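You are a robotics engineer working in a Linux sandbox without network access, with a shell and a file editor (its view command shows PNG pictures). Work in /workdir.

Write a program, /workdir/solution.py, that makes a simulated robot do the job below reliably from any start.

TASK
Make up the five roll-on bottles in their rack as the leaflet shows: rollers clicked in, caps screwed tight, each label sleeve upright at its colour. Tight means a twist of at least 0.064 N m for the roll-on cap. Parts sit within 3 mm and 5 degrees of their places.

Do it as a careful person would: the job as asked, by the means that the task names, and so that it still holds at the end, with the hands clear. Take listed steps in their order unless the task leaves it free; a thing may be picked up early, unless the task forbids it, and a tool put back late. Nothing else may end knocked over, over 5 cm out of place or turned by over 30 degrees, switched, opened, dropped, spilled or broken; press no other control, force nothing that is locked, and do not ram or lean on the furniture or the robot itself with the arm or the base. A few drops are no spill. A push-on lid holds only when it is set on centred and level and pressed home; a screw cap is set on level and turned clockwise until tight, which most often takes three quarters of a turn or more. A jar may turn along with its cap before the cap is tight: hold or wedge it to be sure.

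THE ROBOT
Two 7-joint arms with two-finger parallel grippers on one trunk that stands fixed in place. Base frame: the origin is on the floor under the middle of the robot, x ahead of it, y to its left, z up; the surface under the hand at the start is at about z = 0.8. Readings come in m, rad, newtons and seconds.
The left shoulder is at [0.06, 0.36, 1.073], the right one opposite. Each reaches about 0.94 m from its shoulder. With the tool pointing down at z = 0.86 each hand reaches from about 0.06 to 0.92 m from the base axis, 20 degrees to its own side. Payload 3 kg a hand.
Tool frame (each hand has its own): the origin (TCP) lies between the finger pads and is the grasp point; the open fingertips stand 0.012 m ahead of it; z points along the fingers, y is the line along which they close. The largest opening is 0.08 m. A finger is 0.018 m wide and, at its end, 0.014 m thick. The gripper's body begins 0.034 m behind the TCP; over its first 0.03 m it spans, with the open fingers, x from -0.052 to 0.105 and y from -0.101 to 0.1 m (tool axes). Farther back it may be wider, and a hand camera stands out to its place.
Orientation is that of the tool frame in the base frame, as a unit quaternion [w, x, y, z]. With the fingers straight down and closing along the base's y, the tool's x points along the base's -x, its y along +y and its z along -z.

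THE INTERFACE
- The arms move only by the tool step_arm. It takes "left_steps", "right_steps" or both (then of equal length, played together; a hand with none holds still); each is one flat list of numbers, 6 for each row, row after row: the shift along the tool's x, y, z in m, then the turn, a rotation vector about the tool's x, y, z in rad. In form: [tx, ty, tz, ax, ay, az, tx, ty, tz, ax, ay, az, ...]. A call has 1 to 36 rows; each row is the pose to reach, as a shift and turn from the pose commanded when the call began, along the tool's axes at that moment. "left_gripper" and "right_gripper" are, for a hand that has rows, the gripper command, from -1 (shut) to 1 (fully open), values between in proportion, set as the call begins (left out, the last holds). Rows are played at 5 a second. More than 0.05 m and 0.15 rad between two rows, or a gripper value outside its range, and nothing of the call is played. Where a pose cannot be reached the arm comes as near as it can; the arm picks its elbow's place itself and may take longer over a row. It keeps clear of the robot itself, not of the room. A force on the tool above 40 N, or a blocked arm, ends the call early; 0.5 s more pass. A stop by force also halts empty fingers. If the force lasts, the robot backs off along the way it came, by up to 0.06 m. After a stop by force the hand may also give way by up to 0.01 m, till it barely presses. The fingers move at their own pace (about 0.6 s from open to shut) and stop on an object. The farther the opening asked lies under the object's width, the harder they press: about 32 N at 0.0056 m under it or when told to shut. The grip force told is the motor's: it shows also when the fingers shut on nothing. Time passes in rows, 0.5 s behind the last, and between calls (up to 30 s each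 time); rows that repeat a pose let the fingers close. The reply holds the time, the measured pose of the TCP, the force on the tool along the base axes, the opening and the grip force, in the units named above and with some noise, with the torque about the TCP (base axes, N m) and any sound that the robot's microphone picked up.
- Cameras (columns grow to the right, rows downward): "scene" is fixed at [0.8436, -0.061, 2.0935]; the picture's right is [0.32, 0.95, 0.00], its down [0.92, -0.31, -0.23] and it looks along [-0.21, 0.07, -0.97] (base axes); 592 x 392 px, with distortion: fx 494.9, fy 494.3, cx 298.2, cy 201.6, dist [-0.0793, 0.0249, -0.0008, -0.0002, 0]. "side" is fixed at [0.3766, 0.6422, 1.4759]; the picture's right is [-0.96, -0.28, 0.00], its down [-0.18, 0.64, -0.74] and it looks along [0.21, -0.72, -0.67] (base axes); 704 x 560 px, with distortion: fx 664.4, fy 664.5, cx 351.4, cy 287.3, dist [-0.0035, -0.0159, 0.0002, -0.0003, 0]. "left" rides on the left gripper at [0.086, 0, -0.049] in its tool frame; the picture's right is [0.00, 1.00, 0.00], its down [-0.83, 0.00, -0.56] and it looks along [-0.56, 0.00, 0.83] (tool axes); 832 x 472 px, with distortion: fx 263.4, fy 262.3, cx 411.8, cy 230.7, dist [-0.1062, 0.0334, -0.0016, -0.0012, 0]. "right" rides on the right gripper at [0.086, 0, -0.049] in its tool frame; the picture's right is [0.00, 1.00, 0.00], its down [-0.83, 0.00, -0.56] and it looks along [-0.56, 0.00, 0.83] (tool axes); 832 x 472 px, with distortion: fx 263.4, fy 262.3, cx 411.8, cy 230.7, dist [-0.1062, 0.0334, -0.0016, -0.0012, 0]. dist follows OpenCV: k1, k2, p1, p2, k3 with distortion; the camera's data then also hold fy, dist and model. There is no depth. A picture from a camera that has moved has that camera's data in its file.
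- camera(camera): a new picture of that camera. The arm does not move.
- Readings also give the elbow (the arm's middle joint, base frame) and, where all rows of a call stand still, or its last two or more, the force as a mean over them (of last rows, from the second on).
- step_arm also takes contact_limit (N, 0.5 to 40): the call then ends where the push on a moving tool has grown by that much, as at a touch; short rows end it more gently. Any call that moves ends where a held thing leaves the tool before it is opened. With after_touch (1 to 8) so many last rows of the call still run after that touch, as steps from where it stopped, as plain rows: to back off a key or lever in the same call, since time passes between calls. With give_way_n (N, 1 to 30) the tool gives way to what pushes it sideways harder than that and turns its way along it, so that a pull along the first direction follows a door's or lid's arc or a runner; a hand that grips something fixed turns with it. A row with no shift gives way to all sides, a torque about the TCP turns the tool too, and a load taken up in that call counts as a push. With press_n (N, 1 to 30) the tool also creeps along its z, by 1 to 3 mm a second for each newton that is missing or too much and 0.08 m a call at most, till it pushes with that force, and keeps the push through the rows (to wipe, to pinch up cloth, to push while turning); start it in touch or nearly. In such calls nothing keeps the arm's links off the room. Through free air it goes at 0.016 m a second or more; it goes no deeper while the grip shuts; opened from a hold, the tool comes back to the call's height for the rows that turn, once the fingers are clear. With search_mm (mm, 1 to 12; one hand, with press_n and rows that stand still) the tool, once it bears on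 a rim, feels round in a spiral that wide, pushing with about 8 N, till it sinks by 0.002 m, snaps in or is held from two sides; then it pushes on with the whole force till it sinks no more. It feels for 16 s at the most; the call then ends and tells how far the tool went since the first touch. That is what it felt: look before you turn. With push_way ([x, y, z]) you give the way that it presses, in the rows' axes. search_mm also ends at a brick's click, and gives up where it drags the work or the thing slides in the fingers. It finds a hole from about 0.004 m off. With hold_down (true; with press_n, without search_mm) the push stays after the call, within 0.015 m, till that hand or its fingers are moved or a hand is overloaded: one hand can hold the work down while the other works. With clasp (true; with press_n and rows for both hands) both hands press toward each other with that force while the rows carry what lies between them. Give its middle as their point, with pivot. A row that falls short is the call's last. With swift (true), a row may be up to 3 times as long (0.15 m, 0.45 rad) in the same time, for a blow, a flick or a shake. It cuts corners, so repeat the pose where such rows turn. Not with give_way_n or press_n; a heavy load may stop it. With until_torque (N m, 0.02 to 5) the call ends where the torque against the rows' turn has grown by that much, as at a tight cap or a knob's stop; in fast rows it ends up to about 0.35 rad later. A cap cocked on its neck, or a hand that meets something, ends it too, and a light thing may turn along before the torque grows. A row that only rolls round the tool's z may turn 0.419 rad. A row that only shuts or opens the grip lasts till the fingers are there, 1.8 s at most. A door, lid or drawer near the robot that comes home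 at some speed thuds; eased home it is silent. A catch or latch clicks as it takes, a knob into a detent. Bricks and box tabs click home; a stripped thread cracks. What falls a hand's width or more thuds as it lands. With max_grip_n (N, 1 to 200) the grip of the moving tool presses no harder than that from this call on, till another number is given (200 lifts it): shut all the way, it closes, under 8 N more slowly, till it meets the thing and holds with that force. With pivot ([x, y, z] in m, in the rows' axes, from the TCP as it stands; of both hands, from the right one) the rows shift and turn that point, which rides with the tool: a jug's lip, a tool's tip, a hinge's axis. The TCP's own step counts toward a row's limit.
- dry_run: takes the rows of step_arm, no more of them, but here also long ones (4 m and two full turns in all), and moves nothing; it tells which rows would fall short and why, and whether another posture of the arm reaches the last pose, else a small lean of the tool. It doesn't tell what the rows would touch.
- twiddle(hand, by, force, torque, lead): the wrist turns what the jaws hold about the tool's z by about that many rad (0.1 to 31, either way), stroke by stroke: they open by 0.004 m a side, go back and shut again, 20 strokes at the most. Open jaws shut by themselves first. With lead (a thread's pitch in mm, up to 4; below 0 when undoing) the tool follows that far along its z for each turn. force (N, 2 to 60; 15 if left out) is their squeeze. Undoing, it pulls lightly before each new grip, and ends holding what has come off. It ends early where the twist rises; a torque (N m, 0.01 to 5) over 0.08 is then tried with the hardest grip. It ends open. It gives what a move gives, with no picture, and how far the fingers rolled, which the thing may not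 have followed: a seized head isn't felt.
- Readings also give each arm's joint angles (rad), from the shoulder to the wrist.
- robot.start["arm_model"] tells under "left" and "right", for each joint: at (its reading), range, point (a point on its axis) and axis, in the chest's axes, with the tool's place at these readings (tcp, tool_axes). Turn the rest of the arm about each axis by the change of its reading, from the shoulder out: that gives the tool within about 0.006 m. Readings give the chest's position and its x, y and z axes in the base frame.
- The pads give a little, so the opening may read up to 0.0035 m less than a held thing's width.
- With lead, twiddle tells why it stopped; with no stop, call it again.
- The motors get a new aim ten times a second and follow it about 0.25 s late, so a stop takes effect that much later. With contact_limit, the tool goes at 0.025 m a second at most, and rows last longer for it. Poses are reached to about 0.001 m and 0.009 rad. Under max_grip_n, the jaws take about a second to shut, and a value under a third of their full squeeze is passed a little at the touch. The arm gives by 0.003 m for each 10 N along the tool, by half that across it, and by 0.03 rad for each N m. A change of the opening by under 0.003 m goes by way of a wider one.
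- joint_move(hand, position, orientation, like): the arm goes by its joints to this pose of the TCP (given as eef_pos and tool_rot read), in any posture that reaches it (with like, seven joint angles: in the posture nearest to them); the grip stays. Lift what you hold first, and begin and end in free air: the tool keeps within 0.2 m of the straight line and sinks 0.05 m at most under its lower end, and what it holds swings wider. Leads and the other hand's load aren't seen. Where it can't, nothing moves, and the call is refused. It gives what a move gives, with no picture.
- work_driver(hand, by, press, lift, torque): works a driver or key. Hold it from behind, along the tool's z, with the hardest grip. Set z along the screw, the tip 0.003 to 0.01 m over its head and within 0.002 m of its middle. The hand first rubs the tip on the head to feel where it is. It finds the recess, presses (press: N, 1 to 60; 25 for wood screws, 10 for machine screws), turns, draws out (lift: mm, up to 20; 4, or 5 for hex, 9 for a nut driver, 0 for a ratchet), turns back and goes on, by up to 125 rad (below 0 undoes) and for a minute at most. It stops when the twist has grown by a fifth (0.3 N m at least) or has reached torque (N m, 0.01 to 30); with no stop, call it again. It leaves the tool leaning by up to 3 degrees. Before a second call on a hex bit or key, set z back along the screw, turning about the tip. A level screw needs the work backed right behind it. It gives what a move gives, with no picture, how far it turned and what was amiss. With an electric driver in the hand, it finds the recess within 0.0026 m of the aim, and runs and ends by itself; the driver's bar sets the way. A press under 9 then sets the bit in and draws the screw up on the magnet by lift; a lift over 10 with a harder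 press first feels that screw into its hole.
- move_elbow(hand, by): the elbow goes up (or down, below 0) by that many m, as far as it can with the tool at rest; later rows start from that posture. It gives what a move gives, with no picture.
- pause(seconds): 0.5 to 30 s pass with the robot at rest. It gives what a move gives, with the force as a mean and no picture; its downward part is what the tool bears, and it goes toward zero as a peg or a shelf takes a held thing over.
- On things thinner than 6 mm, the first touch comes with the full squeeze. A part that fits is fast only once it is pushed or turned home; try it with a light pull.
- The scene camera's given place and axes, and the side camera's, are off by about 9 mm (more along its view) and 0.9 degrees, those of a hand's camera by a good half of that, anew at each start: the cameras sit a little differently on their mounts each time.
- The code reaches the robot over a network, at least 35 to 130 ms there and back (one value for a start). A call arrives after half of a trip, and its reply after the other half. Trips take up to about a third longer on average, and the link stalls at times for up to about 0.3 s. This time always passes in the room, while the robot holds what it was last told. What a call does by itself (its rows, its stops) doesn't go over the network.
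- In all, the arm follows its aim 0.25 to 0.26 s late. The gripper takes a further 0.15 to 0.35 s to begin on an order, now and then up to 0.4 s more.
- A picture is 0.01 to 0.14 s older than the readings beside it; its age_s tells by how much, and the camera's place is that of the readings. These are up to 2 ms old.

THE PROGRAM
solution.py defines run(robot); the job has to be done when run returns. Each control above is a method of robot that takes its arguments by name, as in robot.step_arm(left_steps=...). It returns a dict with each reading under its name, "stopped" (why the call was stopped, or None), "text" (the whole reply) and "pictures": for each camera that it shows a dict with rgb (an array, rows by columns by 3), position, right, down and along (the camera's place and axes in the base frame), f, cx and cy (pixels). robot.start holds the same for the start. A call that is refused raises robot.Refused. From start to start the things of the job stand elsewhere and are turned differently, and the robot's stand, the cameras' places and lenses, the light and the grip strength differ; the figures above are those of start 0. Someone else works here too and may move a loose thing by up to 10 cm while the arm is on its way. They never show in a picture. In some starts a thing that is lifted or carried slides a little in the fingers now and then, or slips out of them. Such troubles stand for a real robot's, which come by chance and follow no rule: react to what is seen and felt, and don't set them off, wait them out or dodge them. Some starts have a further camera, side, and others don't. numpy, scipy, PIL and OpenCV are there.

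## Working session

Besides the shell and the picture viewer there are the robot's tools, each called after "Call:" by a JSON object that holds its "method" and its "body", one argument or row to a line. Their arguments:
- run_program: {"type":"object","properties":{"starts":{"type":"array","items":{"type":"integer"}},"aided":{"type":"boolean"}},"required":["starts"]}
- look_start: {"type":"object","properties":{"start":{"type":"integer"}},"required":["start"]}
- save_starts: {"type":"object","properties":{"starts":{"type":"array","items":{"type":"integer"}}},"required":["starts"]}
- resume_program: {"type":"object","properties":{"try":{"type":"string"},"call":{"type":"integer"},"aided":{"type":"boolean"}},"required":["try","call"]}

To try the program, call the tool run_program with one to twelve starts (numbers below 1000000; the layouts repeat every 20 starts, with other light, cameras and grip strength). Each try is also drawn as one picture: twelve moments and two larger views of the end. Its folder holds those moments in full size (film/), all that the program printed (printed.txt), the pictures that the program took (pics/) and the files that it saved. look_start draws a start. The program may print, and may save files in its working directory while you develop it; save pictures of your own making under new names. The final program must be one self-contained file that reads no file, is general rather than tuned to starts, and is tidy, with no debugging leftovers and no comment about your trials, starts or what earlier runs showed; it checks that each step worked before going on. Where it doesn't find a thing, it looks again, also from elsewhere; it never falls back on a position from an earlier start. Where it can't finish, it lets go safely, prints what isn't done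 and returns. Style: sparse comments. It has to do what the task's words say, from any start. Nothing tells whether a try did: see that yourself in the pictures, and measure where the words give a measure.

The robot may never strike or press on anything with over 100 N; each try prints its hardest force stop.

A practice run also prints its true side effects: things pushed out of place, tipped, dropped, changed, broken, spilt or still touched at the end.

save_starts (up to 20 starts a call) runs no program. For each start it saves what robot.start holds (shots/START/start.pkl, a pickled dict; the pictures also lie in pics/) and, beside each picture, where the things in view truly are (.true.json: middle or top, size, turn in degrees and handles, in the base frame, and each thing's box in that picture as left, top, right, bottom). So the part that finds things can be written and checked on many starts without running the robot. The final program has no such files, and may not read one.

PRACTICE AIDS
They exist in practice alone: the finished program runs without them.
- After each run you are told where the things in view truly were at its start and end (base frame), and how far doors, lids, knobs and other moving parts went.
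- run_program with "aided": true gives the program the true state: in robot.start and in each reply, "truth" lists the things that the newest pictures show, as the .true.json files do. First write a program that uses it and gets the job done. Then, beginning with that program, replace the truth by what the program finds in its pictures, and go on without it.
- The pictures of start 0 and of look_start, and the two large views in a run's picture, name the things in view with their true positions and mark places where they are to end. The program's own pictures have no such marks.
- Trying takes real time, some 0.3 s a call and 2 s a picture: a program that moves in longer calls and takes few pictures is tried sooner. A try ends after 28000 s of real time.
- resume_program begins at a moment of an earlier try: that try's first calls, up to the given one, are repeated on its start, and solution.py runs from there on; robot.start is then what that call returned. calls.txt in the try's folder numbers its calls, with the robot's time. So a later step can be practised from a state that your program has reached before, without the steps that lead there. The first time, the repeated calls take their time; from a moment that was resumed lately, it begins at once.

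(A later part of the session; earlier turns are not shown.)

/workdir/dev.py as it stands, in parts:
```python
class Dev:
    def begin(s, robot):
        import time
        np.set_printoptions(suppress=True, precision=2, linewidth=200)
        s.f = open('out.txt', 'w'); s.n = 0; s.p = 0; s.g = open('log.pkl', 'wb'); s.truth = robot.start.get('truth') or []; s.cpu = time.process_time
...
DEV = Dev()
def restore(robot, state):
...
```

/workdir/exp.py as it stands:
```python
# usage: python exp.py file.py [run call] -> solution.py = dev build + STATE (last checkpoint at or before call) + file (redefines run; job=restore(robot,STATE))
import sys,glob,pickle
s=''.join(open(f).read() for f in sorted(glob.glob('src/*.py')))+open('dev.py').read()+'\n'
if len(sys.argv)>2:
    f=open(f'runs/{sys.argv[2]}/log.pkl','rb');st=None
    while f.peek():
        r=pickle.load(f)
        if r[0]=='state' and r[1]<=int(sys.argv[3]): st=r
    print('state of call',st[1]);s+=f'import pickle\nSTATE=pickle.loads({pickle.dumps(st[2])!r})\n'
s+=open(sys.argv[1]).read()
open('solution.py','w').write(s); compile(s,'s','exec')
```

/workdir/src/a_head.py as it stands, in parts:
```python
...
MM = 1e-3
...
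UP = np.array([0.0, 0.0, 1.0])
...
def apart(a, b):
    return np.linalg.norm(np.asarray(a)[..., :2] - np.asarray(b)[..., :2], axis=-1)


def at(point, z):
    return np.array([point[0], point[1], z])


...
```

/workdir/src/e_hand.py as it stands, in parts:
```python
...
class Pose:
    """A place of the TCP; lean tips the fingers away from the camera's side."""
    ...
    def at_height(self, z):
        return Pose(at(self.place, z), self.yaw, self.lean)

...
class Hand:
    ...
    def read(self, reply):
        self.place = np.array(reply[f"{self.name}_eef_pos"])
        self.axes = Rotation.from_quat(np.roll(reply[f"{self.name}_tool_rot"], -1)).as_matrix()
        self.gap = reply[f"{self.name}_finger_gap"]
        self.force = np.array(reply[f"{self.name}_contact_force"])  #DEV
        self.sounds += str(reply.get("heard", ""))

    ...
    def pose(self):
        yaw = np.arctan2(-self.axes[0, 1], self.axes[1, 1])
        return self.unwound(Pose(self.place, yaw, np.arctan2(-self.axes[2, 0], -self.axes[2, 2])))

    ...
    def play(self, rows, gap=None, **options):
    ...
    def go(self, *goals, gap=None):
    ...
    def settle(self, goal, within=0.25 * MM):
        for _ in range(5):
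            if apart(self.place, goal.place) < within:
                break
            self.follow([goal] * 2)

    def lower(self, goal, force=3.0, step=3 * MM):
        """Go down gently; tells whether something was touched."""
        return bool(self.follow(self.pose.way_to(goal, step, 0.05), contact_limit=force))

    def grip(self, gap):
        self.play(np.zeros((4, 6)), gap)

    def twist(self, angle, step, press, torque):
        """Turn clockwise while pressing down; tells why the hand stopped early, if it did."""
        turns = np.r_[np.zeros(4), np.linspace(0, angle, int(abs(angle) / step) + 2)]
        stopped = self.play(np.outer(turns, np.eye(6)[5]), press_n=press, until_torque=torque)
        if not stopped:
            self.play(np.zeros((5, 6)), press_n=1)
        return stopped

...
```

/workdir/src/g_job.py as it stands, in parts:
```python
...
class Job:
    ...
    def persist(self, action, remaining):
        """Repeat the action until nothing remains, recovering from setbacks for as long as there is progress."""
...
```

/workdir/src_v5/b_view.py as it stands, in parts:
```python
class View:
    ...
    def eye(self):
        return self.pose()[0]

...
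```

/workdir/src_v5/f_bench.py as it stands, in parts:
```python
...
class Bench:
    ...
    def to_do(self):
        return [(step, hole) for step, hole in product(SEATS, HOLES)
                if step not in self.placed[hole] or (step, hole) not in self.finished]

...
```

Call:
{"method": "resume_program", "body": {
  "try": "028_start76",
  "call": 471,
  "aided": true
}}

```text
start 76: the program ran to its end; ended at 902 s after 12 calls; force stops 0; side effects: rollon cap1 is still touched; picture: runs/029_start76/film.png
truly, at the start (base frame, m): bottle rack middle [0.782, 0.111, 0.814], turned -93.0 degrees; roll-on bottle middle [0.636, 0.246, 0.834], turned 13.0 degrees; purple label sleeve middle [0.662, 0.028, 0.813], turned -150.0 degrees; roll-on bottle middle [0.688, 0.427, 0.834], turned -51.0 degrees; green label sleeve middle [0.743, 0.293, 0.813], turned -82.0 degrees; roll-on bottle middle [0.693, 0.277, 0.834], turned 29.0 degrees; yellow label sleeve middle [0.66, -0.037, 0.813], turned -93.0 degrees; roll-on bottle middle [0.795, 0.284, 0.834], turned -34.0 degrees; pink label sleeve middle [0.708, 0.22, 0.813], turned -68.0 degrees; roll-on bottle middle [0.68, 0.362, 0.834], turned 179.0 degrees; blue label sleeve middle [0.698, 0.106, 0.813], turned -61.0 degrees; roller insert middle [0.59, 0.304, 0.812], turned -30.0 degrees; roll-on cap middle [0.62, -0.098, 0.816], turned -56.0 degrees; roller insert middle [0.748, 0.346, 0.812], turned 80.0 degrees; roll-on cap middle [0.637, -0.169, 0.816], turned -106.0 degrees; roller insert middle [0.706, -0.268, 0.812], turned 123.0 degrees
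truly, at the end (base frame, m): bottle rack middle [0.765, 0.118, 0.814], turned -93.0 degrees; roll-on bottle middle [0.768, 0.018, 0.842], turned -28.0 degrees; purple label sleeve middle [0.662, 0.028, 0.813], turned -150.0 degrees; roll-on bottle middle [0.777, 0.218, 0.842], turned -82.0 degrees; green label sleeve middle [0.743, 0.293, 0.813], turned -82.0 degrees; roll-on bottle middle [0.77, 0.068, 0.842], turned 70.0 degrees; yellow label sleeve middle [0.66, -0.037, 0.813], turned -93.0 degrees; roll-on bottle middle [0.773, 0.168, 0.847], turned 139.0 degrees; pink label sleeve middle [0.707, 0.165, 0.813], turned -21.0 degrees; roll-on bottle middle [0.773, 0.118, 0.842], turned -139.0 degrees; blue label sleeve middle [0.698, 0.106, 0.813], turned -61.0 degrees; roller insert middle [0.77, 0.169, 0.885], turned 126.0 degrees; roll-on cap middle [0.777, 0.218, 0.88], turned -86.0 degrees; roller insert middle [0.777, 0.218, 0.88], turned 14.0 degrees; roll-on cap middle [0.77, 0.169, 0.885], turned 92.0 degrees; roller insert middle [0.768, 0.018, 0.88], turned 116.0 degrees
   1 t890 l [778.2 167.4 887. ] 1.29 -0.00 F [0.1 0.1 2.2] T 0.0 g36.6 ttle[ -2   1 -44] y139 t5 sert[-6  2 -6] y126 t5  cap[-6  2 -6] y92 t5
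   3 t892 l [778.9 166.9 887. ] 1.29 -0.01 F [-1.1  0.3  5.6] T -0.03 g36.9 conta=25 ttle[ -3   0 -44] y139 t5 sert[-6  1 -6] y126 t5  cap[-6  1 -6] y92 t5
   4 t892 l [778.7 167.3 886.8] 1.29 -0.01 F [-0.5 -0.2 10.9] T 0.01 g36.9 conta=25 ttle[ -3   1 -44] y139 t5 sert[-6  2 -7] y126 t5  cap[-6  2 -6] y92 t5
   5 t894 l [779.9 167.  886.8] 1.29 -0.01 F [-0.8  0.7 13.8] T 0.01 g36.8 conta=25 ttle[ -4   1 -45] y139 t4 sert[-7  2 -7] y126 t4  cap[-7  2 -6] y92 t4
   6 t894 l [780.3 167.1 886.8] 1.29 -0.01 F [-1.4 -0.1 18.9] T 0.01 g37.0 conta=25 ttle[ -4   1 -45] y139 t4 sert[-6  1 -7] y126 t4  cap[-6  1 -6] y92 t4
   7 t895 l [780.8 166.7 886.7] 1.29 -0.00 F [-2.7  0.9 26.1] T 0.0 g37.2 conta=25 ttle[ -4   0 -45] y139 t3 sert[-6  1 -7] y126 t3  cap[-6  1 -7] y92 t3
   9 t900 l [781.1 166.4 887.4] 1.29 -0.01 F [1.5 0.6 0.4] T 0.0 g44.7 ttle[ -6   2 -44] y139 t6 sert[-9  3 -6] y126 t6  cap[-9  3 -6] y92 t6
   10 t900 l [780.2 167.5 886.7] 1.29 -0.01 F [1.1 0.6 8.2] T 0.02 g44.7 ttle[ -5   1 -44] y139 t7 sert[-9  3 -6] y126 t7  cap[-9  3 -6] y92 t7
   11 t902 l [780.1 166.  891.2] 1.29 -0.00 F [ 0.2  0.9 -0.3] T 0.0 g44.8 ttle[ -7   2 -44] y139 t4 sert[-10   3  -6] y126 t4  cap[-10   3  -6] y92 t4 MOVED roll-on bottle[0.777, 0.218, 0.842] y-82 t0 MOVED roll-on cap[0.777, 0.218, 0.88] y-86 t0 MOVED roller insert[0.777, 0.218, 0.88] y14 t0
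```

```bash
cd /workdir && ls runs/029_start76/pics runs/029_start76/film | tail -30 && python - <<'EOF'
import glob,cv2,numpy as np
fs=sorted(glob.glob('runs/029_start76/pics/*left.png'))[-3:]
ims=[cv2.resize(cv2.imread(f)[250:472,280:550],None,fx=2.2,fy=2.2,interpolation=cv2.INTER_CUBIC) for f in fs]
cv2.imwrite('tmp/w.png',np.hstack(ims))
EOF
```

```text
runs/029_start76/film:
00_0s.png
01_30s.png
02_57s.png
03_109s.png
04_153s.png
05_212s.png
06_293s.png
07_363s.png
08_450s.png
09_587s.png
10_729s.png
11_902s.png

runs/029_start76/pics:
519_left.json
519_left.png
525_left.json
525_left.png
529_left.json
529_left.png
```

View /workdir/tmp/w.png

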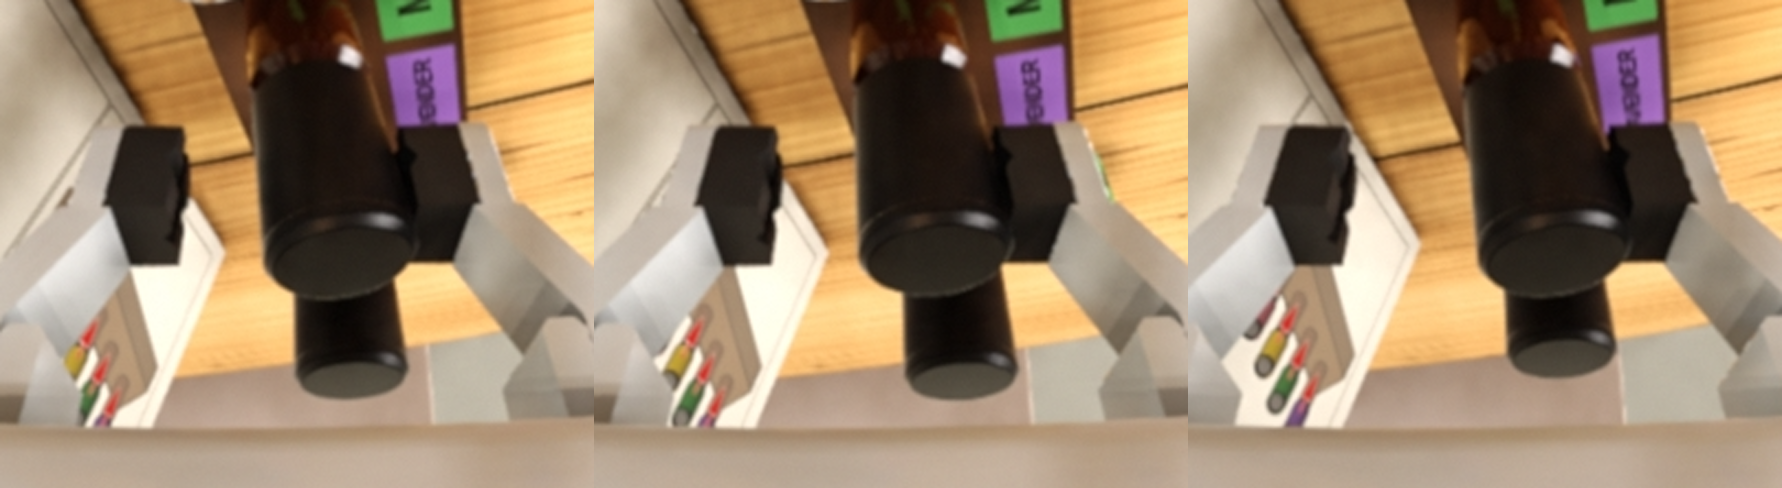

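```bash
cd /workdir
cat > tmp/e5.py <<'EOF'

def run(robot):
    DEV.begin(robot)
    job = restore(robot, STATE); hand = job.hands[0]
    hand.play(np.zeros((6, 6)), 0.030)
    for ang in (0.5, -0.5, 0.5):
        turns = np.r_[np.zeros(6), np.linspace(0, ang, 8)]
        hand.play(np.outer(turns, np.eye(6)[5]), press_n=28, pivot=[0, 0.0035, 0])
    hand.play(np.zeros((6, 6)), press_n=1)
    hand.play(np.zeros((6, 6)), 0.037)
    hand.play(np.zeros((10, 6)), press_n=28)
    hand.play(np.outer(np.linspace(0, -0.008, 10), np.eye(6)[1]), press_n=28)
    hand.play(np.outer(np.linspace(0, 0.008, 10), np.eye(6)[1]), press_n=28)
    hand.play(np.outer(np.linspace(0, -0.008, 10), np.eye(6)[0]), press_n=28)
    hand.play(np.outer(np.linspace(0, 0.016, 10), np.eye(6)[0]), press_n=28)
    hand.play(np.outer(np.linspace(0, -0.008, 10), np.eye(6)[0]), press_n=28)
    hand.play(np.zeros((6, 6)), press_n=1)
    print(open('out.txt').read())
EOF
python exp.py tmp/e5.py 028_start76 471
```

```text
state of call 419
```

Call:
{"method": "resume_program", "body": {
  "try": "028_start76",
  "call": 471,
  "aided": true
}}

```text
start 76: the program ran to its end; ended at 921 s after 13 calls; force stops 0; side effects: rollon cap1 is still touched; picture: runs/030_start76/film.png
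truly, at the start (base frame, m): bottle rack middle [0.782, 0.111, 0.814], turned -93.0 degrees; roll-on bottle middle [0.636, 0.246, 0.834], turned 13.0 degrees; purple label sleeve middle [0.662, 0.028, 0.813], turned -150.0 degrees; roll-on bottle middle [0.688, 0.427, 0.834], turned -51.0 degrees; green label sleeve middle [0.743, 0.293, 0.813], turned -82.0 degrees; roll-on bottle middle [0.693, 0.277, 0.834], turned 29.0 degrees; yellow label sleeve middle [0.66, -0.037, 0.813], turned -93.0 degrees; roll-on bottle middle [0.795, 0.284, 0.834], turned -34.0 degrees; pink label sleeve middle [0.708, 0.22, 0.813], turned -68.0 degrees; roll-on bottle middle [0.68, 0.362, 0.834], turned 179.0 degrees; blue label sleeve middle [0.698, 0.106, 0.813], turned -61.0 degrees; roller insert middle [0.59, 0.304, 0.812], turned -30.0 degrees; roll-on cap middle [0.62, -0.098, 0.816], turned -56.0 degrees; roller insert middle [0.748, 0.346, 0.812], turned 80.0 degrees; roll-on cap middle [0.637, -0.169, 0.816], turned -106.0 degrees; roller insert middle [0.706, -0.268, 0.812], turned 123.0 degrees
truly, at the end (base frame, m): bottle rack middle [0.768, 0.117, 0.814], turned -94.0 degrees; roll-on bottle middle [0.769, 0.018, 0.842], turned -29.0 degrees; purple label sleeve middle [0.662, 0.028, 0.813], turned -150.0 degrees; roll-on bottle middle [0.781, 0.217, 0.842], turned -83.0 degrees; green label sleeve middle [0.743, 0.293, 0.813], turned -82.0 degrees; roll-on bottle middle [0.772, 0.067, 0.842], turned 70.0 degrees; yellow label sleeve middle [0.66, -0.037, 0.813], turned -93.0 degrees; roll-on bottle middle [0.779, 0.166, 0.842], turned 114.0 degrees; pink label sleeve middle [0.707, 0.165, 0.813], turned -21.0 degrees; roll-on bottle middle [0.776, 0.117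, 0.842], turned -140.0 degrees; blue label sleeve middle [0.698, 0.106, 0.813], turned -61.0 degrees; roll-on cap middle [0.781, 0.217, 0.88], turned -87.0 degrees; roll-on cap middle [0.779, 0.167, 0.88], turned 67.0 degrees; roller insert middle [0.769, 0.018, 0.88], turned 115.0 degrees; roll-on cap middle [0.781, -0.098, 0.816], turned -142.0 degrees; roller insert middle [0.776, 0.117, 0.88], turned -137.0 degrees
   1 t890 l [778.2 167.4 887.3] 1.29 -0.00 F [-0.2 -0.1  3.1] T 0.0 g29.7 ttle[ -1   0 -45] y139 t3  cap[-3  1 -6] y92 t3
   2 t893 l [780.3 165.8 886.9] 0.79 -0.00 F [-1.6  1.8 27.5] T 0.05 g30.3 press=28 pivot=[0, 0.0035, 0] ttle[ -2   1 -45] y114 t1  cap[-2  2 -7] y67 t1
   3 t897 l [781.  166.5 887. ] 1.29 -0.00 F [-4.3  0.3 28.9] T -0.03 g30.3 press=28 pivot=[0, 0.0035, 0] ttle[ -3   1 -45] y122 t1  cap[-3  2 -7] y95 t1
   4 t900 l [780.5 165.7 886.9] 0.80 0.00 F [-3.3  1.9 28.8] T 0.01 g30.2 press=28 pivot=[0, 0.0035, 0] ttle[ -2   1 -45] y115 t1  cap[-2  2 -7] y68 t2
   5 t902 l [777.8 165.6 887.5] 0.79 -0.01 F [ 0.3 -0.2  0.3] T 0.01 g29.6 press=1 ttle[ -1   1 -45] y115 t2  cap[-2  2 -6] y67 t2
   6 t904 l [777.8 165.7 887.9] 0.79 -0.01 F [-0.6 -0.3 -0.3] T 0.02 g36.8 ttle[ -2   2 -45] y115 t4  cap[-4  4 -6] y68 t4
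   7 t906 l [780.7 165.2 862. ] 0.79 0.00 F [-4.3  3.1 28.2] T -0.01 g36.9 press=28 ttle[ -2   1 -20] y114 t2  cap[-1  1 18] y67 t2
   8 t909 l [786.4 160.8 863.1] 0.79 0.00 F [-3.3  4.1 28.5] T 0.01 g36.9 press=28 ttle[ -5   4 -20] y114 t7  cap[-1  2 18] y67 t7
   9 t912 l [781.1 165.  862. ] 0.79 0.00 F [-3.1  2.2 26.8] T 0.01 g36.9 press=28 ttle[ -2   2 -20] y114 t2  cap[ 0  1 18] y67 t2
   10 t914 l [785.4 169.2 862.8] 0.78 -0.00 F [-6.9  0.  28.6] T -0.02 g36.9 press=28 ttle[ -4  -1 -21] y114 t5  cap[-1  1 18] y67 t5
   11 t917 l [777.5 162.8 861.9] 0.79 0.01 F [ 1.4  6.3 26.6] T 0.03 g36.9 press=28 ttle[  1   3 -20] y115 t2  cap[ 1  1 18] y68 t2
   12 t919 l [781.  165.2 861.9] 0.79 0.00 F [-3.2  1.1 27.4] T 0.01 g36.9 press=28 ttle[ -1   1 -20] y114 t1  cap[ 0  1 18] y67 t1
   13 t921 l [778.1 166.3 862.4] 0.79 -0.01 F [0.5 0.6 2.9] T 0.02 g36.9 press=1 ttle[  1   0 -20] y114 t1  cap[ 1  1 18] y67 t1
```

```bash
cd /workdir
cat > tmp/e6.py <<'EOF'

def run(robot):
    global HOLES
    DEV.begin(robot)
    job = Job(robot); last = {}
    call = DEV.call
    def keep(h, d, o): last.update(d); call(h, d, o)
    DEV.call = keep
    job.persist(job.get_bearings, lambda: job.bench is None)
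    HOLES = [2]
    job.persist(job.act, lambda: len(job.bench.to_do()) - 1)
    hand = job.active; rng = np.random.default_rng(int(hand.place[0] * 1e6))
    f = open('trials.txt', 'w')
    def bottle(): return next(t for t in last['truth'] if t['name'].endswith('bottle') and apart(t['centre'], hand.place) < .03 and t['centre'][2] > .839)
    def where(): return at(bottle()['centre'], .864)
    def stuck(): return bottle()['tilt'] >= 3
    p = where()
    hand.go(Pose(p + UP * .06), gap=0.037); hand.lower(Pose(p + UP * 0.026))
    rel = 0
    for i in range(63):
        press = (14, 18, 25)[i % 3]; h = (26, 29.5, 21)[i // 3 % 3]
        start = Pose(p + UP * h * MM, rng.uniform(-0.3, 0.3))
        hand.go(start); hand.settle(start, 0.45 * MM); hand.grip(0)
        g0, z0, gf = hand.gap, hand.place[2], last[hand.name + '_gripper_force']
        a0 = np.degrees(hand.pose.yaw) - bottle()['yaw']
        hand.twist(-0.9, 0.2, max(press, 18), 1.0)
        z1 = hand.place[2]; a1 = np.degrees(hand.pose.yaw) - bottle()['yaw']
        s = hand.twist(2.2, 0.2, press, 0.085 if press < 15 else 0.11)
        z2 = hand.place[2]; a2 = np.degrees(hand.pose.yaw) - bottle()['yaw']; g1 = hand.gap
        w = lambda a: (a + 180) % 360 - 180
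        rel += w(a2 - a0)
        hand.play(np.zeros((4, 6)), 0.034)
        note = ''
        if stuck():
            note = 'WEDGE'
            hand.play(np.zeros((10, 6)), 0.040)
            for k in range(3):
                if not stuck(): break
                t = hand.lower(hand.pose.at_height(0.868), 36)
                note += ' sink(%.1f,%.0f)' % (hand.place[2] * 1e3, hand.force[2])
                if t: hand.play(np.zeros((6, 6)), press_n=1)
                if not stuck(): break
                hand.play(np.zeros((4, 6)), 0.030)
                for ang in (0.5, -0.5):
                    hand.play(np.outer(np.r_[np.zeros(6), np.linspace(0, ang, 8)], np.eye(6)[5]), press_n=28)
                hand.play(np.zeros((6, 6)), press_n=1)
                hand.play(np.zeros((6, 6)), 0.040)
                note += ' twist(%.1f)' % (hand.place[2] * 1e3)
            note += ' STILL' if stuck() else ' freed'
        print(i, press, h, '%.0f' % gf, '%.1f %.1f' % (g0 * 1e3, g1 * 1e3), '%.1f %.1f %.1f' % ((z0 - z1) * 1e3, (z1 - z2) * 1e3, z2 * 1e3), '%.0f %.0f %.0f %.0f' % (w(a1 - a0), w(a2 - a0), rel, a2 % 30), int(bool(s)), note, file=f, flush=True)
        if not stuck(): p = 0.5 * p + 0.5 * where()
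    hand.play(np.zeros((10, 6)), 0.042); hand.go(hand.pose.at_height(0.93))
EOF
python exp.py tmp/e6.py
```

```text
(no output)
```

Call:
{"method": "run_program", "body": {
  "starts": [70,71,73,74,76,41,50,33],
  "aided": true
}}

```text
start 70: the program ran to its end; ended at 1176 s after 658 calls; force stops 0; side effects: none; picture: runs/031_start70/film.png
truly, at the start (base frame, m): bottle rack middle [0.775, 0.052, 0.814], turned -94.0 degrees; roll-on bottle middle [0.633, 0.305, 0.834], turned -106.0 degrees; purple label sleeve middle [0.669, -0.022, 0.813], turned -89.0 degrees; roll-on bottle middle [0.639, 0.255, 0.834], turned -120.0 degrees; green label sleeve middle [0.698, 0.166, 0.813], turned 166.0 degrees; roll-on bottle middle [0.663, 0.364, 0.834], turned 118.0 degrees; yellow label sleeve middle [0.682, -0.075, 0.813], turned -103.0 degrees; roll-on bottle middle [0.805, 0.229, 0.834], turned -13.0 degrees; pink label sleeve middle [0.659, 0.028, 0.813], turned -101.0 degrees; roll-on bottle middle [0.701, 0.287, 0.834], turned 41.0 degrees; blue label sleeve middle [0.688, 0.096, 0.813], turned -91.0 degrees; roller insert middle [0.763, 0.282, 0.812], turned -18.0 degrees; roll-on cap middle [0.596, -0.098, 0.816], turned -123.0 degrees; roller insert middle [0.635, 0.11, 0.812], turned 114.0 degrees; roll-on cap middle [0.674, -0.259, 0.816], turned -47.0 degrees; roller insert middle [0.567, 0.175, 0.812], turned 24.0 degrees
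truly, at the end (base frame, m): bottle rack middle [0.785, 0.041, 0.814], turned -94.0 degrees; roll-on bottle middle [0.633, 0.305, 0.834], turned -106.0 degrees; purple label sleeve middle [0.669, -0.022, 0.813], turned -89.0 degrees; roll-on bottle middle [0.639, 0.255, 0.834], turned -120.0 degrees; green label sleeve middle [0.698, 0.166, 0.813], turned 166.0 degrees; roll-on bottle middle [0.663, 0.364, 0.834], turned 118.0 degrees; yellow label sleeve middle [0.682, -0.075, 0.813], turned -103.0 degrees; roll-on bottle middle [0.794, 0.04, 0.842], turned -9.0 degrees; pink label sleeve middle [0.659, 0.028, 0.813], turned -101.0 degrees; roll-on bottle middle [0.701, 0.287, 0.834], turned 41.0 degrees; blue label sleeve middle [0.688, 0.096, 0.813], turned -91.0 degrees; roller insert middle [0.794, 0.04, 0.88], turned -32.0 degrees; roll-on cap middle [0.794, 0.04, 0.881], turned -118.0 degrees; roller insert middle [0.635, 0.11, 0.812], turned 114.0 degrees; roll-on cap middle [0.674, -0.259, 0.816], turned -47.0 degrees; roller insert middle [0.567, 0.175, 0.812], turned 24.0 degrees

start 71: the program ran to its end; ended at 1171 s after 676 calls; force stops 0; side effects: none; picture: runs/031_start71/film.png
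truly, at the start (base frame, m): bottle rack middle [0.728, 0.1, 0.814], turned -90.0 degrees; roll-on bottle middle [0.662, 0.146, 0.834], turned 160.0 degrees; purple label sleeve middle [0.632, 0.029, 0.813], turned -112.0 degrees; roll-on bottle middle [0.564, 0.255, 0.834], turned 104.0 degrees; green label sleeve middle [0.636, 0.21, 0.813], turned -112.0 degrees; roll-on bottle middle [0.74, 0.334, 0.834], turned 94.0 degrees; yellow label sleeve middle [0.636, -0.025, 0.813], turned -89.0 degrees; roll-on bottle middle [0.636, 0.301, 0.834], turned -55.0 degrees; pink label sleeve middle [0.627, 0.08, 0.813], turned -91.0 degrees; roll-on bottle middle [0.653, 0.394, 0.834], turned 7.0 degrees; blue label sleeve middle [0.611, 0.139, 0.813], turned 61.0 degrees; roller insert middle [0.582, 0.313, 0.812], turned -136.0 degrees; roll-on cap middle [0.584, -0.044, 0.816], turned -63.0 degrees; roller insert middle [0.523, 0.288, 0.812], turned 176.0 degrees; roll-on cap middle [0.661, -0.317, 0.816], turned 165.0 degrees; roller insert middle [0.513, 0.12, 0.812], turned -121.0 degrees
truly, at the end (base frame, m): bottle rack middle [0.732, 0.08, 0.814], turned -91.0 degrees; roll-on bottle middle [0.662, 0.146, 0.834], turned 160.0 degrees; purple label sleeve middle [0.632, 0.029, 0.813], turned -112.0 degrees; roll-on bottle middle [0.564, 0.255, 0.834], turned 104.0 degrees; green label sleeve middle [0.636, 0.21, 0.813], turned -112.0 degrees; roll-on bottle middle [0.74, 0.079, 0.842], turned 109.0 degrees; yellow label sleeve middle [0.636, -0.025, 0.813], turned -89.0 degrees; roll-on bottle middle [0.636, 0.301, 0.834], turned -55.0 degrees; pink label sleeve middle [0.627, 0.08, 0.813], turned -91.0 degrees; roll-on bottle middle [0.653, 0.394,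 0.834], turned 7.0 degrees; blue label sleeve middle [0.611, 0.139, 0.813], turned 61.0 degrees; roller insert middle [0.74, 0.079, 0.88], turned -152.0 degrees; roll-on cap middle [0.584, -0.044, 0.816], turned -63.0 degrees; roller insert middle [0.523, 0.288, 0.812], turned 176.0 degrees; roll-on cap middle [0.661, -0.317, 0.816], turned 165.0 degrees; roller insert middle [0.513, 0.12, 0.812], turned -121.0 degrees

start 73: the program ran to its end; ended at 1466 s after 780 calls; force stops 0; side effects: none; picture: runs/031_start73/film.png
truly, at the start (base frame, m): bottle rack middle [0.732, 0.056, 0.814], turned -87.0 degrees; roll-on bottle middle [0.541, 0.197, 0.834], turned 115.0 degrees; purple label sleeve middle [0.638, 0.0, 0.813], turned -89.0 degrees; roll-on bottle middle [0.533, 0.318, 0.834], turned 141.0 degrees; green label sleeve middle [0.655, 0.178, 0.813], turned -91.0 degrees; roll-on bottle middle [0.55, 0.255, 0.834], turned 127.0 degrees; yellow label sleeve middle [0.627, -0.071, 0.813], turned -100.0 degrees; roll-on bottle middle [0.726, 0.23, 0.834], turned -21.0 degrees; pink label sleeve middle [0.658, 0.048, 0.813], turned -92.0 degrees; roll-on bottle middle [0.669, 0.286, 0.834], turned 58.0 degrees; blue label sleeve middle [0.635, 0.118, 0.813], turned -76.0 degrees; roller insert middle [0.595, 0.076, 0.812], turned 30.0 degrees; roll-on cap middle [0.581, -0.243, 0.816], turned -85.0 degrees; roller insert middle [0.645, -0.241, 0.812], turned 74.0 degrees; roll-on cap middle [0.602, -0.328, 0.816], turned -34.0 degrees; roller insert middle [0.756, -0.118, 0.812], turned -90.0 degrees
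truly, at the end (base frame, m): bottle rack middle [0.733, 0.012, 0.814], turned -88.0 degrees; roll-on bottle middle [0.541, 0.197, 0.834], turned 115.0 degrees; purple label sleeve middle [0.638, 0.0, 0.813], turned -89.0 degrees; roll-on bottle middle [0.533, 0.318, 0.834], turned 141.0 degrees; green label sleeve middle [0.655, 0.178, 0.813], turned -91.0 degrees; roll-on bottle middle [0.55, 0.255, 0.834], turned 127.0 degrees; yellow label sleeve middle [0.627, -0.071, 0.813], turned -100.0 degrees; roll-on bottle middle [0.529, 0.038, 0.834], turned -86.0 degrees; pink label sleeve middle [0.658, 0.048, 0.813], turned -92.0 degrees; roll-on bottle middle [0.742, 0.012, 0.842], turned 107.0 degrees; blue label sleeve middle [0.635, 0.118, 0.813], turned -76.0 degrees; roller insert middle [0.742, 0.012, 0.88], turned 79.0 degrees; roll-on cap middle [0.581, -0.243, 0.816], turned -85.0 degrees; roller insert middle [0.645, -0.241, 0.812], turned 74.0 degrees; roll-on cap middle [0.602, -0.328, 0.816], turned -34.0 degrees; roller insert middle [0.757, -0.125, 0.812], turned -91.0 degrees
Setback: the views of the rack do not agree.
Setback: the cap does not look right.

start 74: the program ran to its end; ended at 1156 s after 613 calls; force stops 0; side effects: none; picture: runs/031_start74/film.png
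truly, at the start (base frame, m): bottle rack middle [0.716, 0.116, 0.814], turned -88.0 degrees; roll-on bottle middle [0.631, 0.377, 0.834], turned -67.0 degrees; purple label sleeve middle [0.619, 0.069, 0.813], turned -142.0 degrees; roll-on bottle middle [0.545, 0.348, 0.834], turned -76.0 degrees; green label sleeve middle [0.64, 0.26, 0.813], turned 155.0 degrees; roll-on bottle middle [0.593, 0.32, 0.834], turned 67.0 degrees; yellow label sleeve middle [0.676, -0.101, 0.813], turned 148.0 degrees; roll-on bottle middle [0.707, 0.291, 0.834], turned 108.0 degrees; pink label sleeve middle [0.644, 0.128, 0.813], turned -76.0 degrees; roll-on bottle middle [0.713, 0.373, 0.834], turned 53.0 degrees; blue label sleeve middle [0.643, 0.191, 0.813], turned -151.0 degrees; roller insert middle [0.762, 0.307, 0.812], turned 41.0 degrees; roll-on cap middle [0.53, -0.085, 0.816], turned -93.0 degrees; roller insert middle [0.617, 0.011, 0.812], turned -68.0 degrees; roll-on cap middle [0.611, -0.305, 0.816], turned -119.0 degrees; roller insert middle [0.609, 0.435, 0.812], turned -24.0 degrees
truly, at the end (base frame, m): bottle rack middle [0.726, 0.098, 0.814], turned -89.0 degrees; roll-on bottle middle [0.631, 0.377, 0.834], turned -67.0 degrees; purple label sleeve middle [0.619, 0.069, 0.813], turned -142.0 degrees; roll-on bottle middle [0.545, 0.348, 0.834], turned -76.0 degrees; green label sleeve middle [0.64, 0.26, 0.813], turned 155.0 degrees; roll-on bottle middle [0.593, 0.32, 0.834], turned 67.0 degrees; yellow label sleeve middle [0.676, -0.101, 0.813], turned 148.0 degrees; roll-on bottle middle [0.707, 0.291, 0.834], turned 108.0 degrees; pink label sleeve middle [0.644, 0.128, 0.813], turned -76.0 degrees; roll-on bottle middle [0.735, 0.098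, 0.842], turned -127.0 degrees; blue label sleeve middle [0.643, 0.191, 0.813], turned -151.0 degrees; roller insert middle [0.735, 0.098, 0.88], turned -138.0 degrees; roll-on cap middle [0.735, 0.098, 0.881], turned 104.0 degrees; roller insert middle [0.617, 0.011, 0.812], turned -68.0 degrees; roll-on cap middle [0.611, -0.305, 0.816], turned -119.0 degrees; roller insert middle [0.609, 0.435, 0.812], turned -24.0 degrees

start 76: the program ran to its end; ended at 1167 s after 627 calls; force stops 0; side effects: none; picture: runs/031_start76/film.png
truly, at the start (base frame, m): bottle rack middle [0.782, 0.111, 0.814], turned -93.0 degrees; roll-on bottle middle [0.636, 0.246, 0.834], turned 13.0 degrees; purple label sleeve middle [0.662, 0.028, 0.813], turned -150.0 degrees; roll-on bottle middle [0.688, 0.427, 0.834], turned -51.0 degrees; green label sleeve middle [0.743, 0.293, 0.813], turned -82.0 degrees; roll-on bottle middle [0.693, 0.277, 0.834], turned 29.0 degrees; yellow label sleeve middle [0.66, -0.037, 0.813], turned -93.0 degrees; roll-on bottle middle [0.795, 0.284, 0.834], turned -34.0 degrees; pink label sleeve middle [0.708, 0.22, 0.813], turned -68.0 degrees; roll-on bottle middle [0.68, 0.362, 0.834], turned 179.0 degrees; blue label sleeve middle [0.698, 0.106, 0.813], turned -61.0 degrees; roller insert middle [0.59, 0.304, 0.812], turned -30.0 degrees; roll-on cap middle [0.62, -0.098, 0.816], turned -56.0 degrees; roller insert middle [0.748, 0.346, 0.812], turned 80.0 degrees; roll-on cap middle [0.637, -0.169, 0.816], turned -106.0 degrees; roller insert middle [0.706, -0.268, 0.812], turned 123.0 degrees
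truly, at the end (base frame, m): bottle rack middle [0.791, 0.101, 0.814], turned -93.0 degrees; roll-on bottle middle [0.636, 0.246, 0.834], turned 13.0 degrees; purple label sleeve middle [0.662, 0.028, 0.813], turned -150.0 degrees; roll-on bottle middle [0.799, 0.099, 0.842], turned -56.0 degrees; green label sleeve middle [0.743, 0.293, 0.813], turned -82.0 degrees; roll-on bottle middle [0.693, 0.277, 0.834], turned 29.0 degrees; yellow label sleeve middle [0.66, -0.037, 0.813], turned -93.0 degrees; roll-on bottle middle [0.795, 0.284, 0.834], turned -34.0 degrees; pink label sleeve middle [0.708, 0.22, 0.813], turned -68.0 degrees; roll-on bottle middle [0.68, 0.362, 0.834], turned 179.0 degrees; blue label sleeve middle [0.698, 0.106, 0.813], turned -61.0 degrees; roller insert middle [0.59, 0.304, 0.812], turned -30.0 degrees; roll-on cap middle [0.799, 0.099, 0.881], turned -32.0 degrees; roller insert middle [0.799, 0.099, 0.88], turned 141.0 degrees; roll-on cap middle [0.637, -0.169, 0.816], turned -106.0 degrees; roller insert middle [0.706, -0.268, 0.812], turned 123.0 degrees

start 41: the program ran to its end; ended at 1246 s after 742 calls; force stops 0; side effects: none; picture: runs/031_start41/film.png
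truly, at the start (base frame, m): bottle rack middle [0.722, 0.103, 0.814], turned -93.0 degrees; roll-on bottle middle [0.565, 0.326, 0.834], turned 81.0 degrees; purple label sleeve middle [0.616, 0.046, 0.813], turned 71.0 degrees; roll-on bottle middle [0.552, 0.405, 0.834], turned 63.0 degrees; green label sleeve middle [0.59, 0.27, 0.813], turned 176.0 degrees; roll-on bottle middle [0.623, 0.346, 0.834], turned -91.0 degrees; yellow label sleeve middle [0.624, -0.013, 0.813], turned -107.0 degrees; roll-on bottle middle [0.683, 0.273, 0.834], turned -56.0 degrees; pink label sleeve middle [0.62, 0.126, 0.813], turned -7.0 degrees; roll-on bottle middle [0.713, 0.391, 0.834], turned -126.0 degrees; blue label sleeve middle [0.641, 0.198, 0.813], turned 129.0 degrees; roller insert middle [0.56, 0.45, 0.812], turned -98.0 degrees; roll-on cap middle [0.547, -0.05, 0.816], turned 79.0 degrees; roller insert middle [0.565, -0.091, 0.812], turned 70.0 degrees; roll-on cap middle [0.643, -0.306, 0.816], turned 115.0 degrees; roller insert middle [0.68, -0.06, 0.812], turned 76.0 degrees
truly, at the end (base frame, m): bottle rack middle [0.731, 0.086, 0.814], turned -93.0 degrees; roll-on bottle middle [0.565, 0.326, 0.834], turned 81.0 degrees; purple label sleeve middle [0.616, 0.046, 0.813], turned 71.0 degrees; roll-on bottle middle [0.739, 0.086, 0.842], turned -158.0 degrees; green label sleeve middle [0.59, 0.27, 0.813], turned 176.0 degrees; roll-on bottle middle [0.623, 0.346, 0.834], turned -91.0 degrees; yellow label sleeve middle [0.624, -0.013, 0.813], turned -107.0 degrees; roll-on bottle middle [0.683, 0.273, 0.834], turned -56.0 degrees; pink label sleeve middle [0.62, 0.126, 0.813], turned -7.0 degrees; roll-on bottle middle [0.723, 0.439, 0.812],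 turned 169.0 degrees; blue label sleeve middle [0.641, 0.198, 0.813], turned 129.0 degrees; roller insert middle [0.739, 0.086, 0.88], turned 59.0 degrees; roll-on cap middle [0.547, -0.05, 0.816], turned 79.0 degrees; roller insert middle [0.565, -0.091, 0.812], turned 70.0 degrees; roll-on cap middle [0.643, -0.306, 0.816], turned 115.0 degrees; roller insert middle [0.68, -0.06, 0.812], turned 76.0 degrees
Setback: the bottle is not in the fingers.

start 50: the program ran to its end; ended at 1215 s after 669 calls; force stops 0; side effects: none; picture: runs/031_start50/film.png
truly, at the start (base frame, m): bottle rack middle [0.775, 0.052, 0.814], turned -94.0 degrees; roll-on bottle middle [0.633, 0.305, 0.834], turned -106.0 degrees; purple label sleeve middle [0.669, -0.022, 0.813], turned -89.0 degrees; roll-on bottle middle [0.639, 0.255, 0.834], turned -120.0 degrees; green label sleeve middle [0.698, 0.166, 0.813], turned 166.0 degrees; roll-on bottle middle [0.663, 0.364, 0.834], turned 118.0 degrees; yellow label sleeve middle [0.682, -0.075, 0.813], turned -103.0 degrees; roll-on bottle middle [0.805, 0.229, 0.834], turned -13.0 degrees; pink label sleeve middle [0.659, 0.028, 0.813], turned -101.0 degrees; roll-on bottle middle [0.701, 0.287, 0.834], turned 41.0 degrees; blue label sleeve middle [0.688, 0.096, 0.813], turned -91.0 degrees; roller insert middle [0.763, 0.282, 0.812], turned -18.0 degrees; roll-on cap middle [0.596, -0.098, 0.816], turned -123.0 degrees; roller insert middle [0.635, 0.11, 0.812], turned 114.0 degrees; roll-on cap middle [0.674, -0.259, 0.816], turned -47.0 degrees; roller insert middle [0.567, 0.175, 0.812], turned 24.0 degrees
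truly, at the end (base frame, m): bottle rack middle [0.787, 0.04, 0.814], turned -95.0 degrees; roll-on bottle middle [0.633, 0.305, 0.834], turned -106.0 degrees; purple label sleeve middle [0.669, -0.022, 0.813], turned -89.0 degrees; roll-on bottle middle [0.639, 0.255, 0.834], turned -120.0 degrees; green label sleeve middle [0.698, 0.166, 0.813], turned 166.0 degrees; roll-on bottle middle [0.663, 0.364, 0.834], turned 118.0 degrees; yellow label sleeve middle [0.682, -0.075, 0.813], turned -103.0 degrees; roll-on bottle middle [0.795, 0.039, 0.842], turned 23.0 degrees; pink label sleeve middle [0.659, 0.028, 0.813], turned -101.0 degrees; roll-on bottle middle [0.701, 0.287, 0.834], turned 41.0 degrees; blue label sleeve middle [0.688, 0.096, 0.813], turned -91.0 degrees; roller insert middle [0.795, 0.039, 0.88], turned 1.0 degrees; roll-on cap middle [0.795, 0.039, 0.88], turned -87.0 degrees; roller insert middle [0.635, 0.11, 0.812], turned 114.0 degrees; roll-on cap middle [0.674, -0.259, 0.816], turned -47.0 degrees; roller insert middle [0.567, 0.175, 0.812], turned 24.0 degrees

start 33: the program ran to its end; ended at 1198 s after 624 calls; force stops 0; side effects: none; picture: runs/031_start33/film.png
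truly, at the start (base frame, m): bottle rack middle [0.732, 0.056, 0.814], turned -87.0 degrees; roll-on bottle middle [0.541, 0.197, 0.834], turned 115.0 degrees; purple label sleeve middle [0.638, 0.0, 0.813], turned -89.0 degrees; roll-on bottle middle [0.533, 0.318, 0.834], turned 141.0 degrees; green label sleeve middle [0.655, 0.178, 0.813], turned -91.0 degrees; roll-on bottle middle [0.55, 0.255, 0.834], turned 127.0 degrees; yellow label sleeve middle [0.627, -0.071, 0.813], turned -100.0 degrees; roll-on bottle middle [0.726, 0.23, 0.834], turned -21.0 degrees; pink label sleeve middle [0.658, 0.048, 0.813], turned -92.0 degrees; roll-on bottle middle [0.669, 0.286, 0.834], turned 58.0 degrees; blue label sleeve middle [0.635, 0.118, 0.813], turned -76.0 degrees; roller insert middle [0.595, 0.076, 0.812], turned 30.0 degrees; roll-on cap middle [0.581, -0.243, 0.816], turned -85.0 degrees; roller insert middle [0.645, -0.241, 0.812], turned 74.0 degrees; roll-on cap middle [0.602, -0.328, 0.816], turned -34.0 degrees; roller insert middle [0.756, -0.118, 0.812], turned -90.0 degrees
truly, at the end (base frame, m): bottle rack middle [0.743, 0.045, 0.814], turned -87.0 degrees; roll-on bottle middle [0.541, 0.197, 0.834], turned 115.0 degrees; purple label sleeve middle [0.638, 0.0, 0.813], turned -89.0 degrees; roll-on bottle middle [0.533, 0.318, 0.834], turned 141.0 degrees; green label sleeve middle [0.655, 0.178, 0.813], turned -91.0 degrees; roll-on bottle middle [0.55, 0.255, 0.834], turned 127.0 degrees; yellow label sleeve middle [0.627, -0.071, 0.813], turned -100.0 degrees; roll-on bottle middle [0.751, 0.045, 0.842], turned -26.0 degrees; pink label sleeve middle [0.658, 0.048, 0.813], turned -92.0 degrees; roll-on bottle middle [0.669, 0.286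, 0.834], turned 58.0 degrees; blue label sleeve middle [0.635, 0.118, 0.813], turned -76.0 degrees; roller insert middle [0.595, 0.076, 0.812], turned 30.0 degrees; roll-on cap middle [0.581, -0.243, 0.816], turned -85.0 degrees; roller insert middle [0.645, -0.241, 0.812], turned 74.0 degrees; roll-on cap middle [0.602, -0.328, 0.816], turned -34.0 degrees; roller insert middle [0.756, -0.118, 0.812], turned -90.0 degrees
```

```bash
cd /workdir && cat > wstat.py <<'EOF'
import glob,sys,numpy as np,collections
R=collections.defaultdict(list)
for d in sorted(glob.glob('runs/'+sys.argv[1]+'_*')):
    L=[l.split() for l in open(d+'/trials.txt')]
    print(d,len(L),'grip',np.median([float(l[3]) for l in L]),'slides>1.2 by press',{p:sum(float(l[7])>1.6 for l in L if l[1]==p) for p in sorted({l[1] for l in L})})
    rel=np.array([float(l[11]) for l in L])
    for k,l in enumerate(L):
        if len(l)>14: print('   ',*l)
        R[l[1],l[2]].append((float(l[7]),len(l)>14,int(l[13]),float(l[10]),float(l[9])))
for k,v in sorted(R.items()):
    v=np.array(v); print(k,len(v),'slide>1.6:',(v[:,0]>1.6).sum(),'wedge',v[:,1].sum(),'stopped',v[:,2].sum(),'dangle',np.percentile(v[:,3],[0,10,50,90,100]).round(),'undo',np.median(v[:,4]))
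EOF
python - 031 < wstat.py
```

```text
runs/031_start33 63 grip 25.0 slides>1.2 by press {'14': 0, '18': 2, '25': 9}
    0 14 26 26 23.2 22.7 1.3 0.6 887.7 40 12 12 16 1 WEDGE sink(868.1,-0) freed
    38 25 26 25 23.3 23.3 2.3 0.1 887.8 42 -4 60 26 1 WEDGE freed
    47 25 26 26 22.9 22.8 2.3 0.4 887.6 44 3 100 9 1 WEDGE freed
runs/031_start41 63 grip 28.0 slides>1.2 by press {'14': 0, '18': 2, '25': 8}
    2 25 26 28 22.9 22.9 1.3 2.0 887.7 49 -2 -0 3 1 WEDGE sink(866.7,-0) freed
    19 18 26 28 22.9 22.9 0.2 1.2 887.9 46 -12 22 0 1 WEDGE freed
    20 25 26 28 23.0 22.6 1.7 0.2 887.9 45 -4 18 1 1 WEDGE freed
    29 25 26 28 23.0 22.8 2.4 0.7 887.7 49 -2 7 9 1 WEDGE freed
    47 25 26 28 23.0 23.3 2.8 0.6 887.4 43 -4 25 8 1 WEDGE freed
runs/031_start50 63 grip 24.0 slides>1.2 by press {'14': 0, '18': 0, '25': 9}
    1 18 26 24 23.0 22.7 2.0 0.1 887.6 31 0 12 22 1 WEDGE sink(867.0,-1) freed
    2 25 26 24 22.8 23.2 1.9 0.4 887.3 40 -2 10 5 1 WEDGE sink(867.4,1) freed
    5 25 29.5 24 22.8 22.8 3.2 2.4 887.5 38 -6 9 22 1 WEDGE sink(867.0,-1) freed
    11 25 26 24 23.1 22.9 2.4 0.5 887.3 44 3 4 24 1 WEDGE sink(869.7,1) freed
    19 18 26 24 23.1 23.2 1.8 0.3 887.7 47 -6 6 12 1 WEDGE freed
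    23 25 29.5 24 22.3 23.0 5.7 0.6 887.3 42 8 15 9 1 WEDGE freed
    36 14 26 24 23.1 23.0 0.5 0.3 887.8 39 10 46 24 1 WEDGE freed
    37 18 26 24 23.2 22.8 1.2 0.2 887.8 43 -2 44 27 1 WEDGE sink(868.1,-0) freed
    38 25 26 24 23.3 23.3 2.1 0.6 887.8 49 -3 42 13 1 WEDGE freed
    56 25 26 24 23.2 23.2 2.4 0.3 887.7 41 1 49 15 1 WEDGE freed
runs/031_start70 63 grip 24.0 slides>1.2 by press {'14': 0, '18': 1, '25': 9}
    5 25 29.5 24 22.7 23.0 0.2 5.9 887.3 46 2 8 22 1 WEDGE sink(868.9,1) freed
    11 25 26 24 23.5 23.5 2.3 0.3 887.6 47 4 18 11 1 WEDGE freed
    20 25 26 24 22.8 22.3 0.3 2.3 887.6 47 -2 32 25 1 WEDGE sink(886.2,26) twist(862.8) freed
    38 25 26 24 23.0 23.1 2.0 0.1 887.5 39 0 12 5 1 WEDGE sink(868.1,2) freed
runs/031_start71 63 grip 23.0 slides>1.2 by press {'14': 0, '18': 1, '25': 10}
    20 25 26 23 23.0 22.9 0.9 1.6 887.6 45 -6 23 3 1 WEDGE sink(867.1,-1) freed
    38 25 26 23 23.1 23.1 0.8 1.8 887.7 48 -0 32 19 1 WEDGE sink(868.1,0) freed
    47 25 26 23 22.8 22.4 0.9 2.2 887.7 42 -7 49 29 1 WEDGE sink(869.1,1) freed
runs/031_start73 63 grip 21.0 slides>1.2 by press {'14': 0, '18': 6, '25': 9}
    1 18 26 21 23.1 23.0 2.0 0.3 887.4 33 -0 16 16 1 WEDGE sink(868.2,-0) freed
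    5 25 29.5 21 22.7 22.6 4.4 2.2 887.7 43 -4 12 20 1 WEDGE sink(867.7,0) freed
    9 14 26 21 23.1 22.9 1.1 0.5 887.6 46 -7 34 4 1 WEDGE sink(867.8,-1) freed
    19 18 26 21 23.1 22.5 1.6 0.4 887.5 47 4 70 22 1 WEDGE sink(867.5,0) freed
    23 25 29.5 21 23.0 23.1 4.8 0.2 887.8 45 -5 75 5 1 WEDGE sink(868.5,0) freed
    27 14 26 20 23.4 23.4 1.1 0.6 887.9 49 -37 66 9 1 WEDGE freed
    28 18 26 21 23.2 22.5 0.8 1.1 887.4 46 -2 64 28 1 WEDGE sink(867.0,-1) freed
    29 25 26 20 23.3 23.2 2.7 0.4 887.5 47 -5 59 10 1 WEDGE sink(867.8,0) freed
    37 18 26 21 23.1 23.0 2.8 0.3 887.5 38 -3 100 7 1 WEDGE freed
    50 25 29.5 20 23.2 22.9 6.1 0.2 887.5 41 5 148 16 1 WEDGE sink(867.3,-1) freed
runs/031_start74 63 grip 21.0 slides>1.2 by press {'14': 0, '18': 9, '25': 10}
    2 25 26 21 23.0 23.2 1.8 0.3 887.7 49 1 16 11 1 WEDGE freed
    11 25 26 21 23.2 23.1 1.5 0.0 887.8 47 -5 30 3 1 WEDGE freed
    14 25 29.5 21 23.1 23.3 5.3 0.4 887.5 45 -1 27 5 1 WEDGE freed
    27 14 26 21 23.2 23.0 1.7 0.2 887.8 49 -3 39 14 1 WEDGE freed
    28 18 26 21 23.0 22.9 0.0 2.5 887.6 48 -3 36 30 1 WEDGE freed
    38 25 26 21 22.9 23.0 2.3 0.5 887.7 45 -4 57 11 1 WEDGE freed
    45 14 26 21 23.0 23.1 2.7 0.4 887.6 49 -1 66 13 1 WEDGE freed
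    46 18 26 21 23.1 22.6 1.1 0.8 887.7 39 -1 65 20 1 WEDGE sink(867.6,1) freed
    50 25 29.5 20 22.9 22.9 5.2 0.4 887.7 38 -3 63 29 1 WEDGE freed
    55 18 26 21 23.3 22.9 2.2 0.4 887.5 39 -1 65 16 1 WEDGE freed
    56 25 26 21 23.1 23.1 2.1 0.4 887.6 44 -5 60 28 1 WEDGE freed
    59 25 29.5 20 23.1 23.0 6.2 0.4 887.6 40 -4 53 27 1 WEDGE freed
runs/031_start76 63 grip 20.0 slides>1.2 by press {'14': 0, '18': 3, '25': 14}
    2 25 26 20 22.7 23.1 2.6 0.4 887.7 42 -9 -5 17 1 WEDGE freed
    3 14 29.5 20 23.1 22.9 5.3 0.2 887.5 17 16 11 9 1 WEDGE sink(868.2,-1) freed
    32 25 29.5 20 22.5 22.6 6.4 0.5 887.3 44 3 73 18 1 WEDGE sink(885.5,26) twist(862.7) freed
    46 18 26 20 23.1 23.1 1.9 0.5 887.7 49 -4 60 29 1 WEDGE freed
    47 25 26 20 22.8 22.4 0.0 2.6 887.5 48 -6 54 13 1 WEDGE sink(868.3,0) freed
    56 25 26 20 23.2 23.3 1.8 0.3 887.8 41 -6 33 21 1 WEDGE freed
('14', '21') 56 slide>1.6: 0 wedge 0.0 stopped 56.0 dangle [-9.  5.  8. 16. 21.] undo 32.5
('14', '26') 56 slide>1.6: 0 wedge 6.0 stopped 56.0 dangle [-37. -15.   8.  12.  23.] undo 46.0
('14', '29.5') 56 slide>1.6: 0 wedge 1.0 stopped 56.0 dangle [-6.  4.  9. 11. 16.] undo 36.0
('18', '21') 56 slide>1.6: 11 wedge 0.0 stopped 56.0 dangle [-19. -12.  -3.   4.  11.] undo 45.0
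('18', '26') 56 slide>1.6: 4 wedge 12.0 stopped 56.0 dangle [-17.  -8.  -4.   2.  10.] undo 44.0
('18', '29.5') 56 slide>1.6: 9 wedge 0.0 stopped 56.0 dangle [-23.  -8.  -4.   0.   6.] undo 43.0
('25', '21') 56 slide>1.6: 33 wedge 0.0 stopped 56.0 dangle [-11.  -8.   6.  24.  34.] undo 43.5
('25', '26') 56 slide>1.6: 15 wedge 24.0 stopped 56.0 dangle [-16.  -6.  -3.   4.   7.] undo 44.0
('25', '29.5') 56 slide>1.6: 30 wedge 10.0 stopped 56.0 dangle [-13.  -6.  -1.   5.  10.] undo 44.0
```

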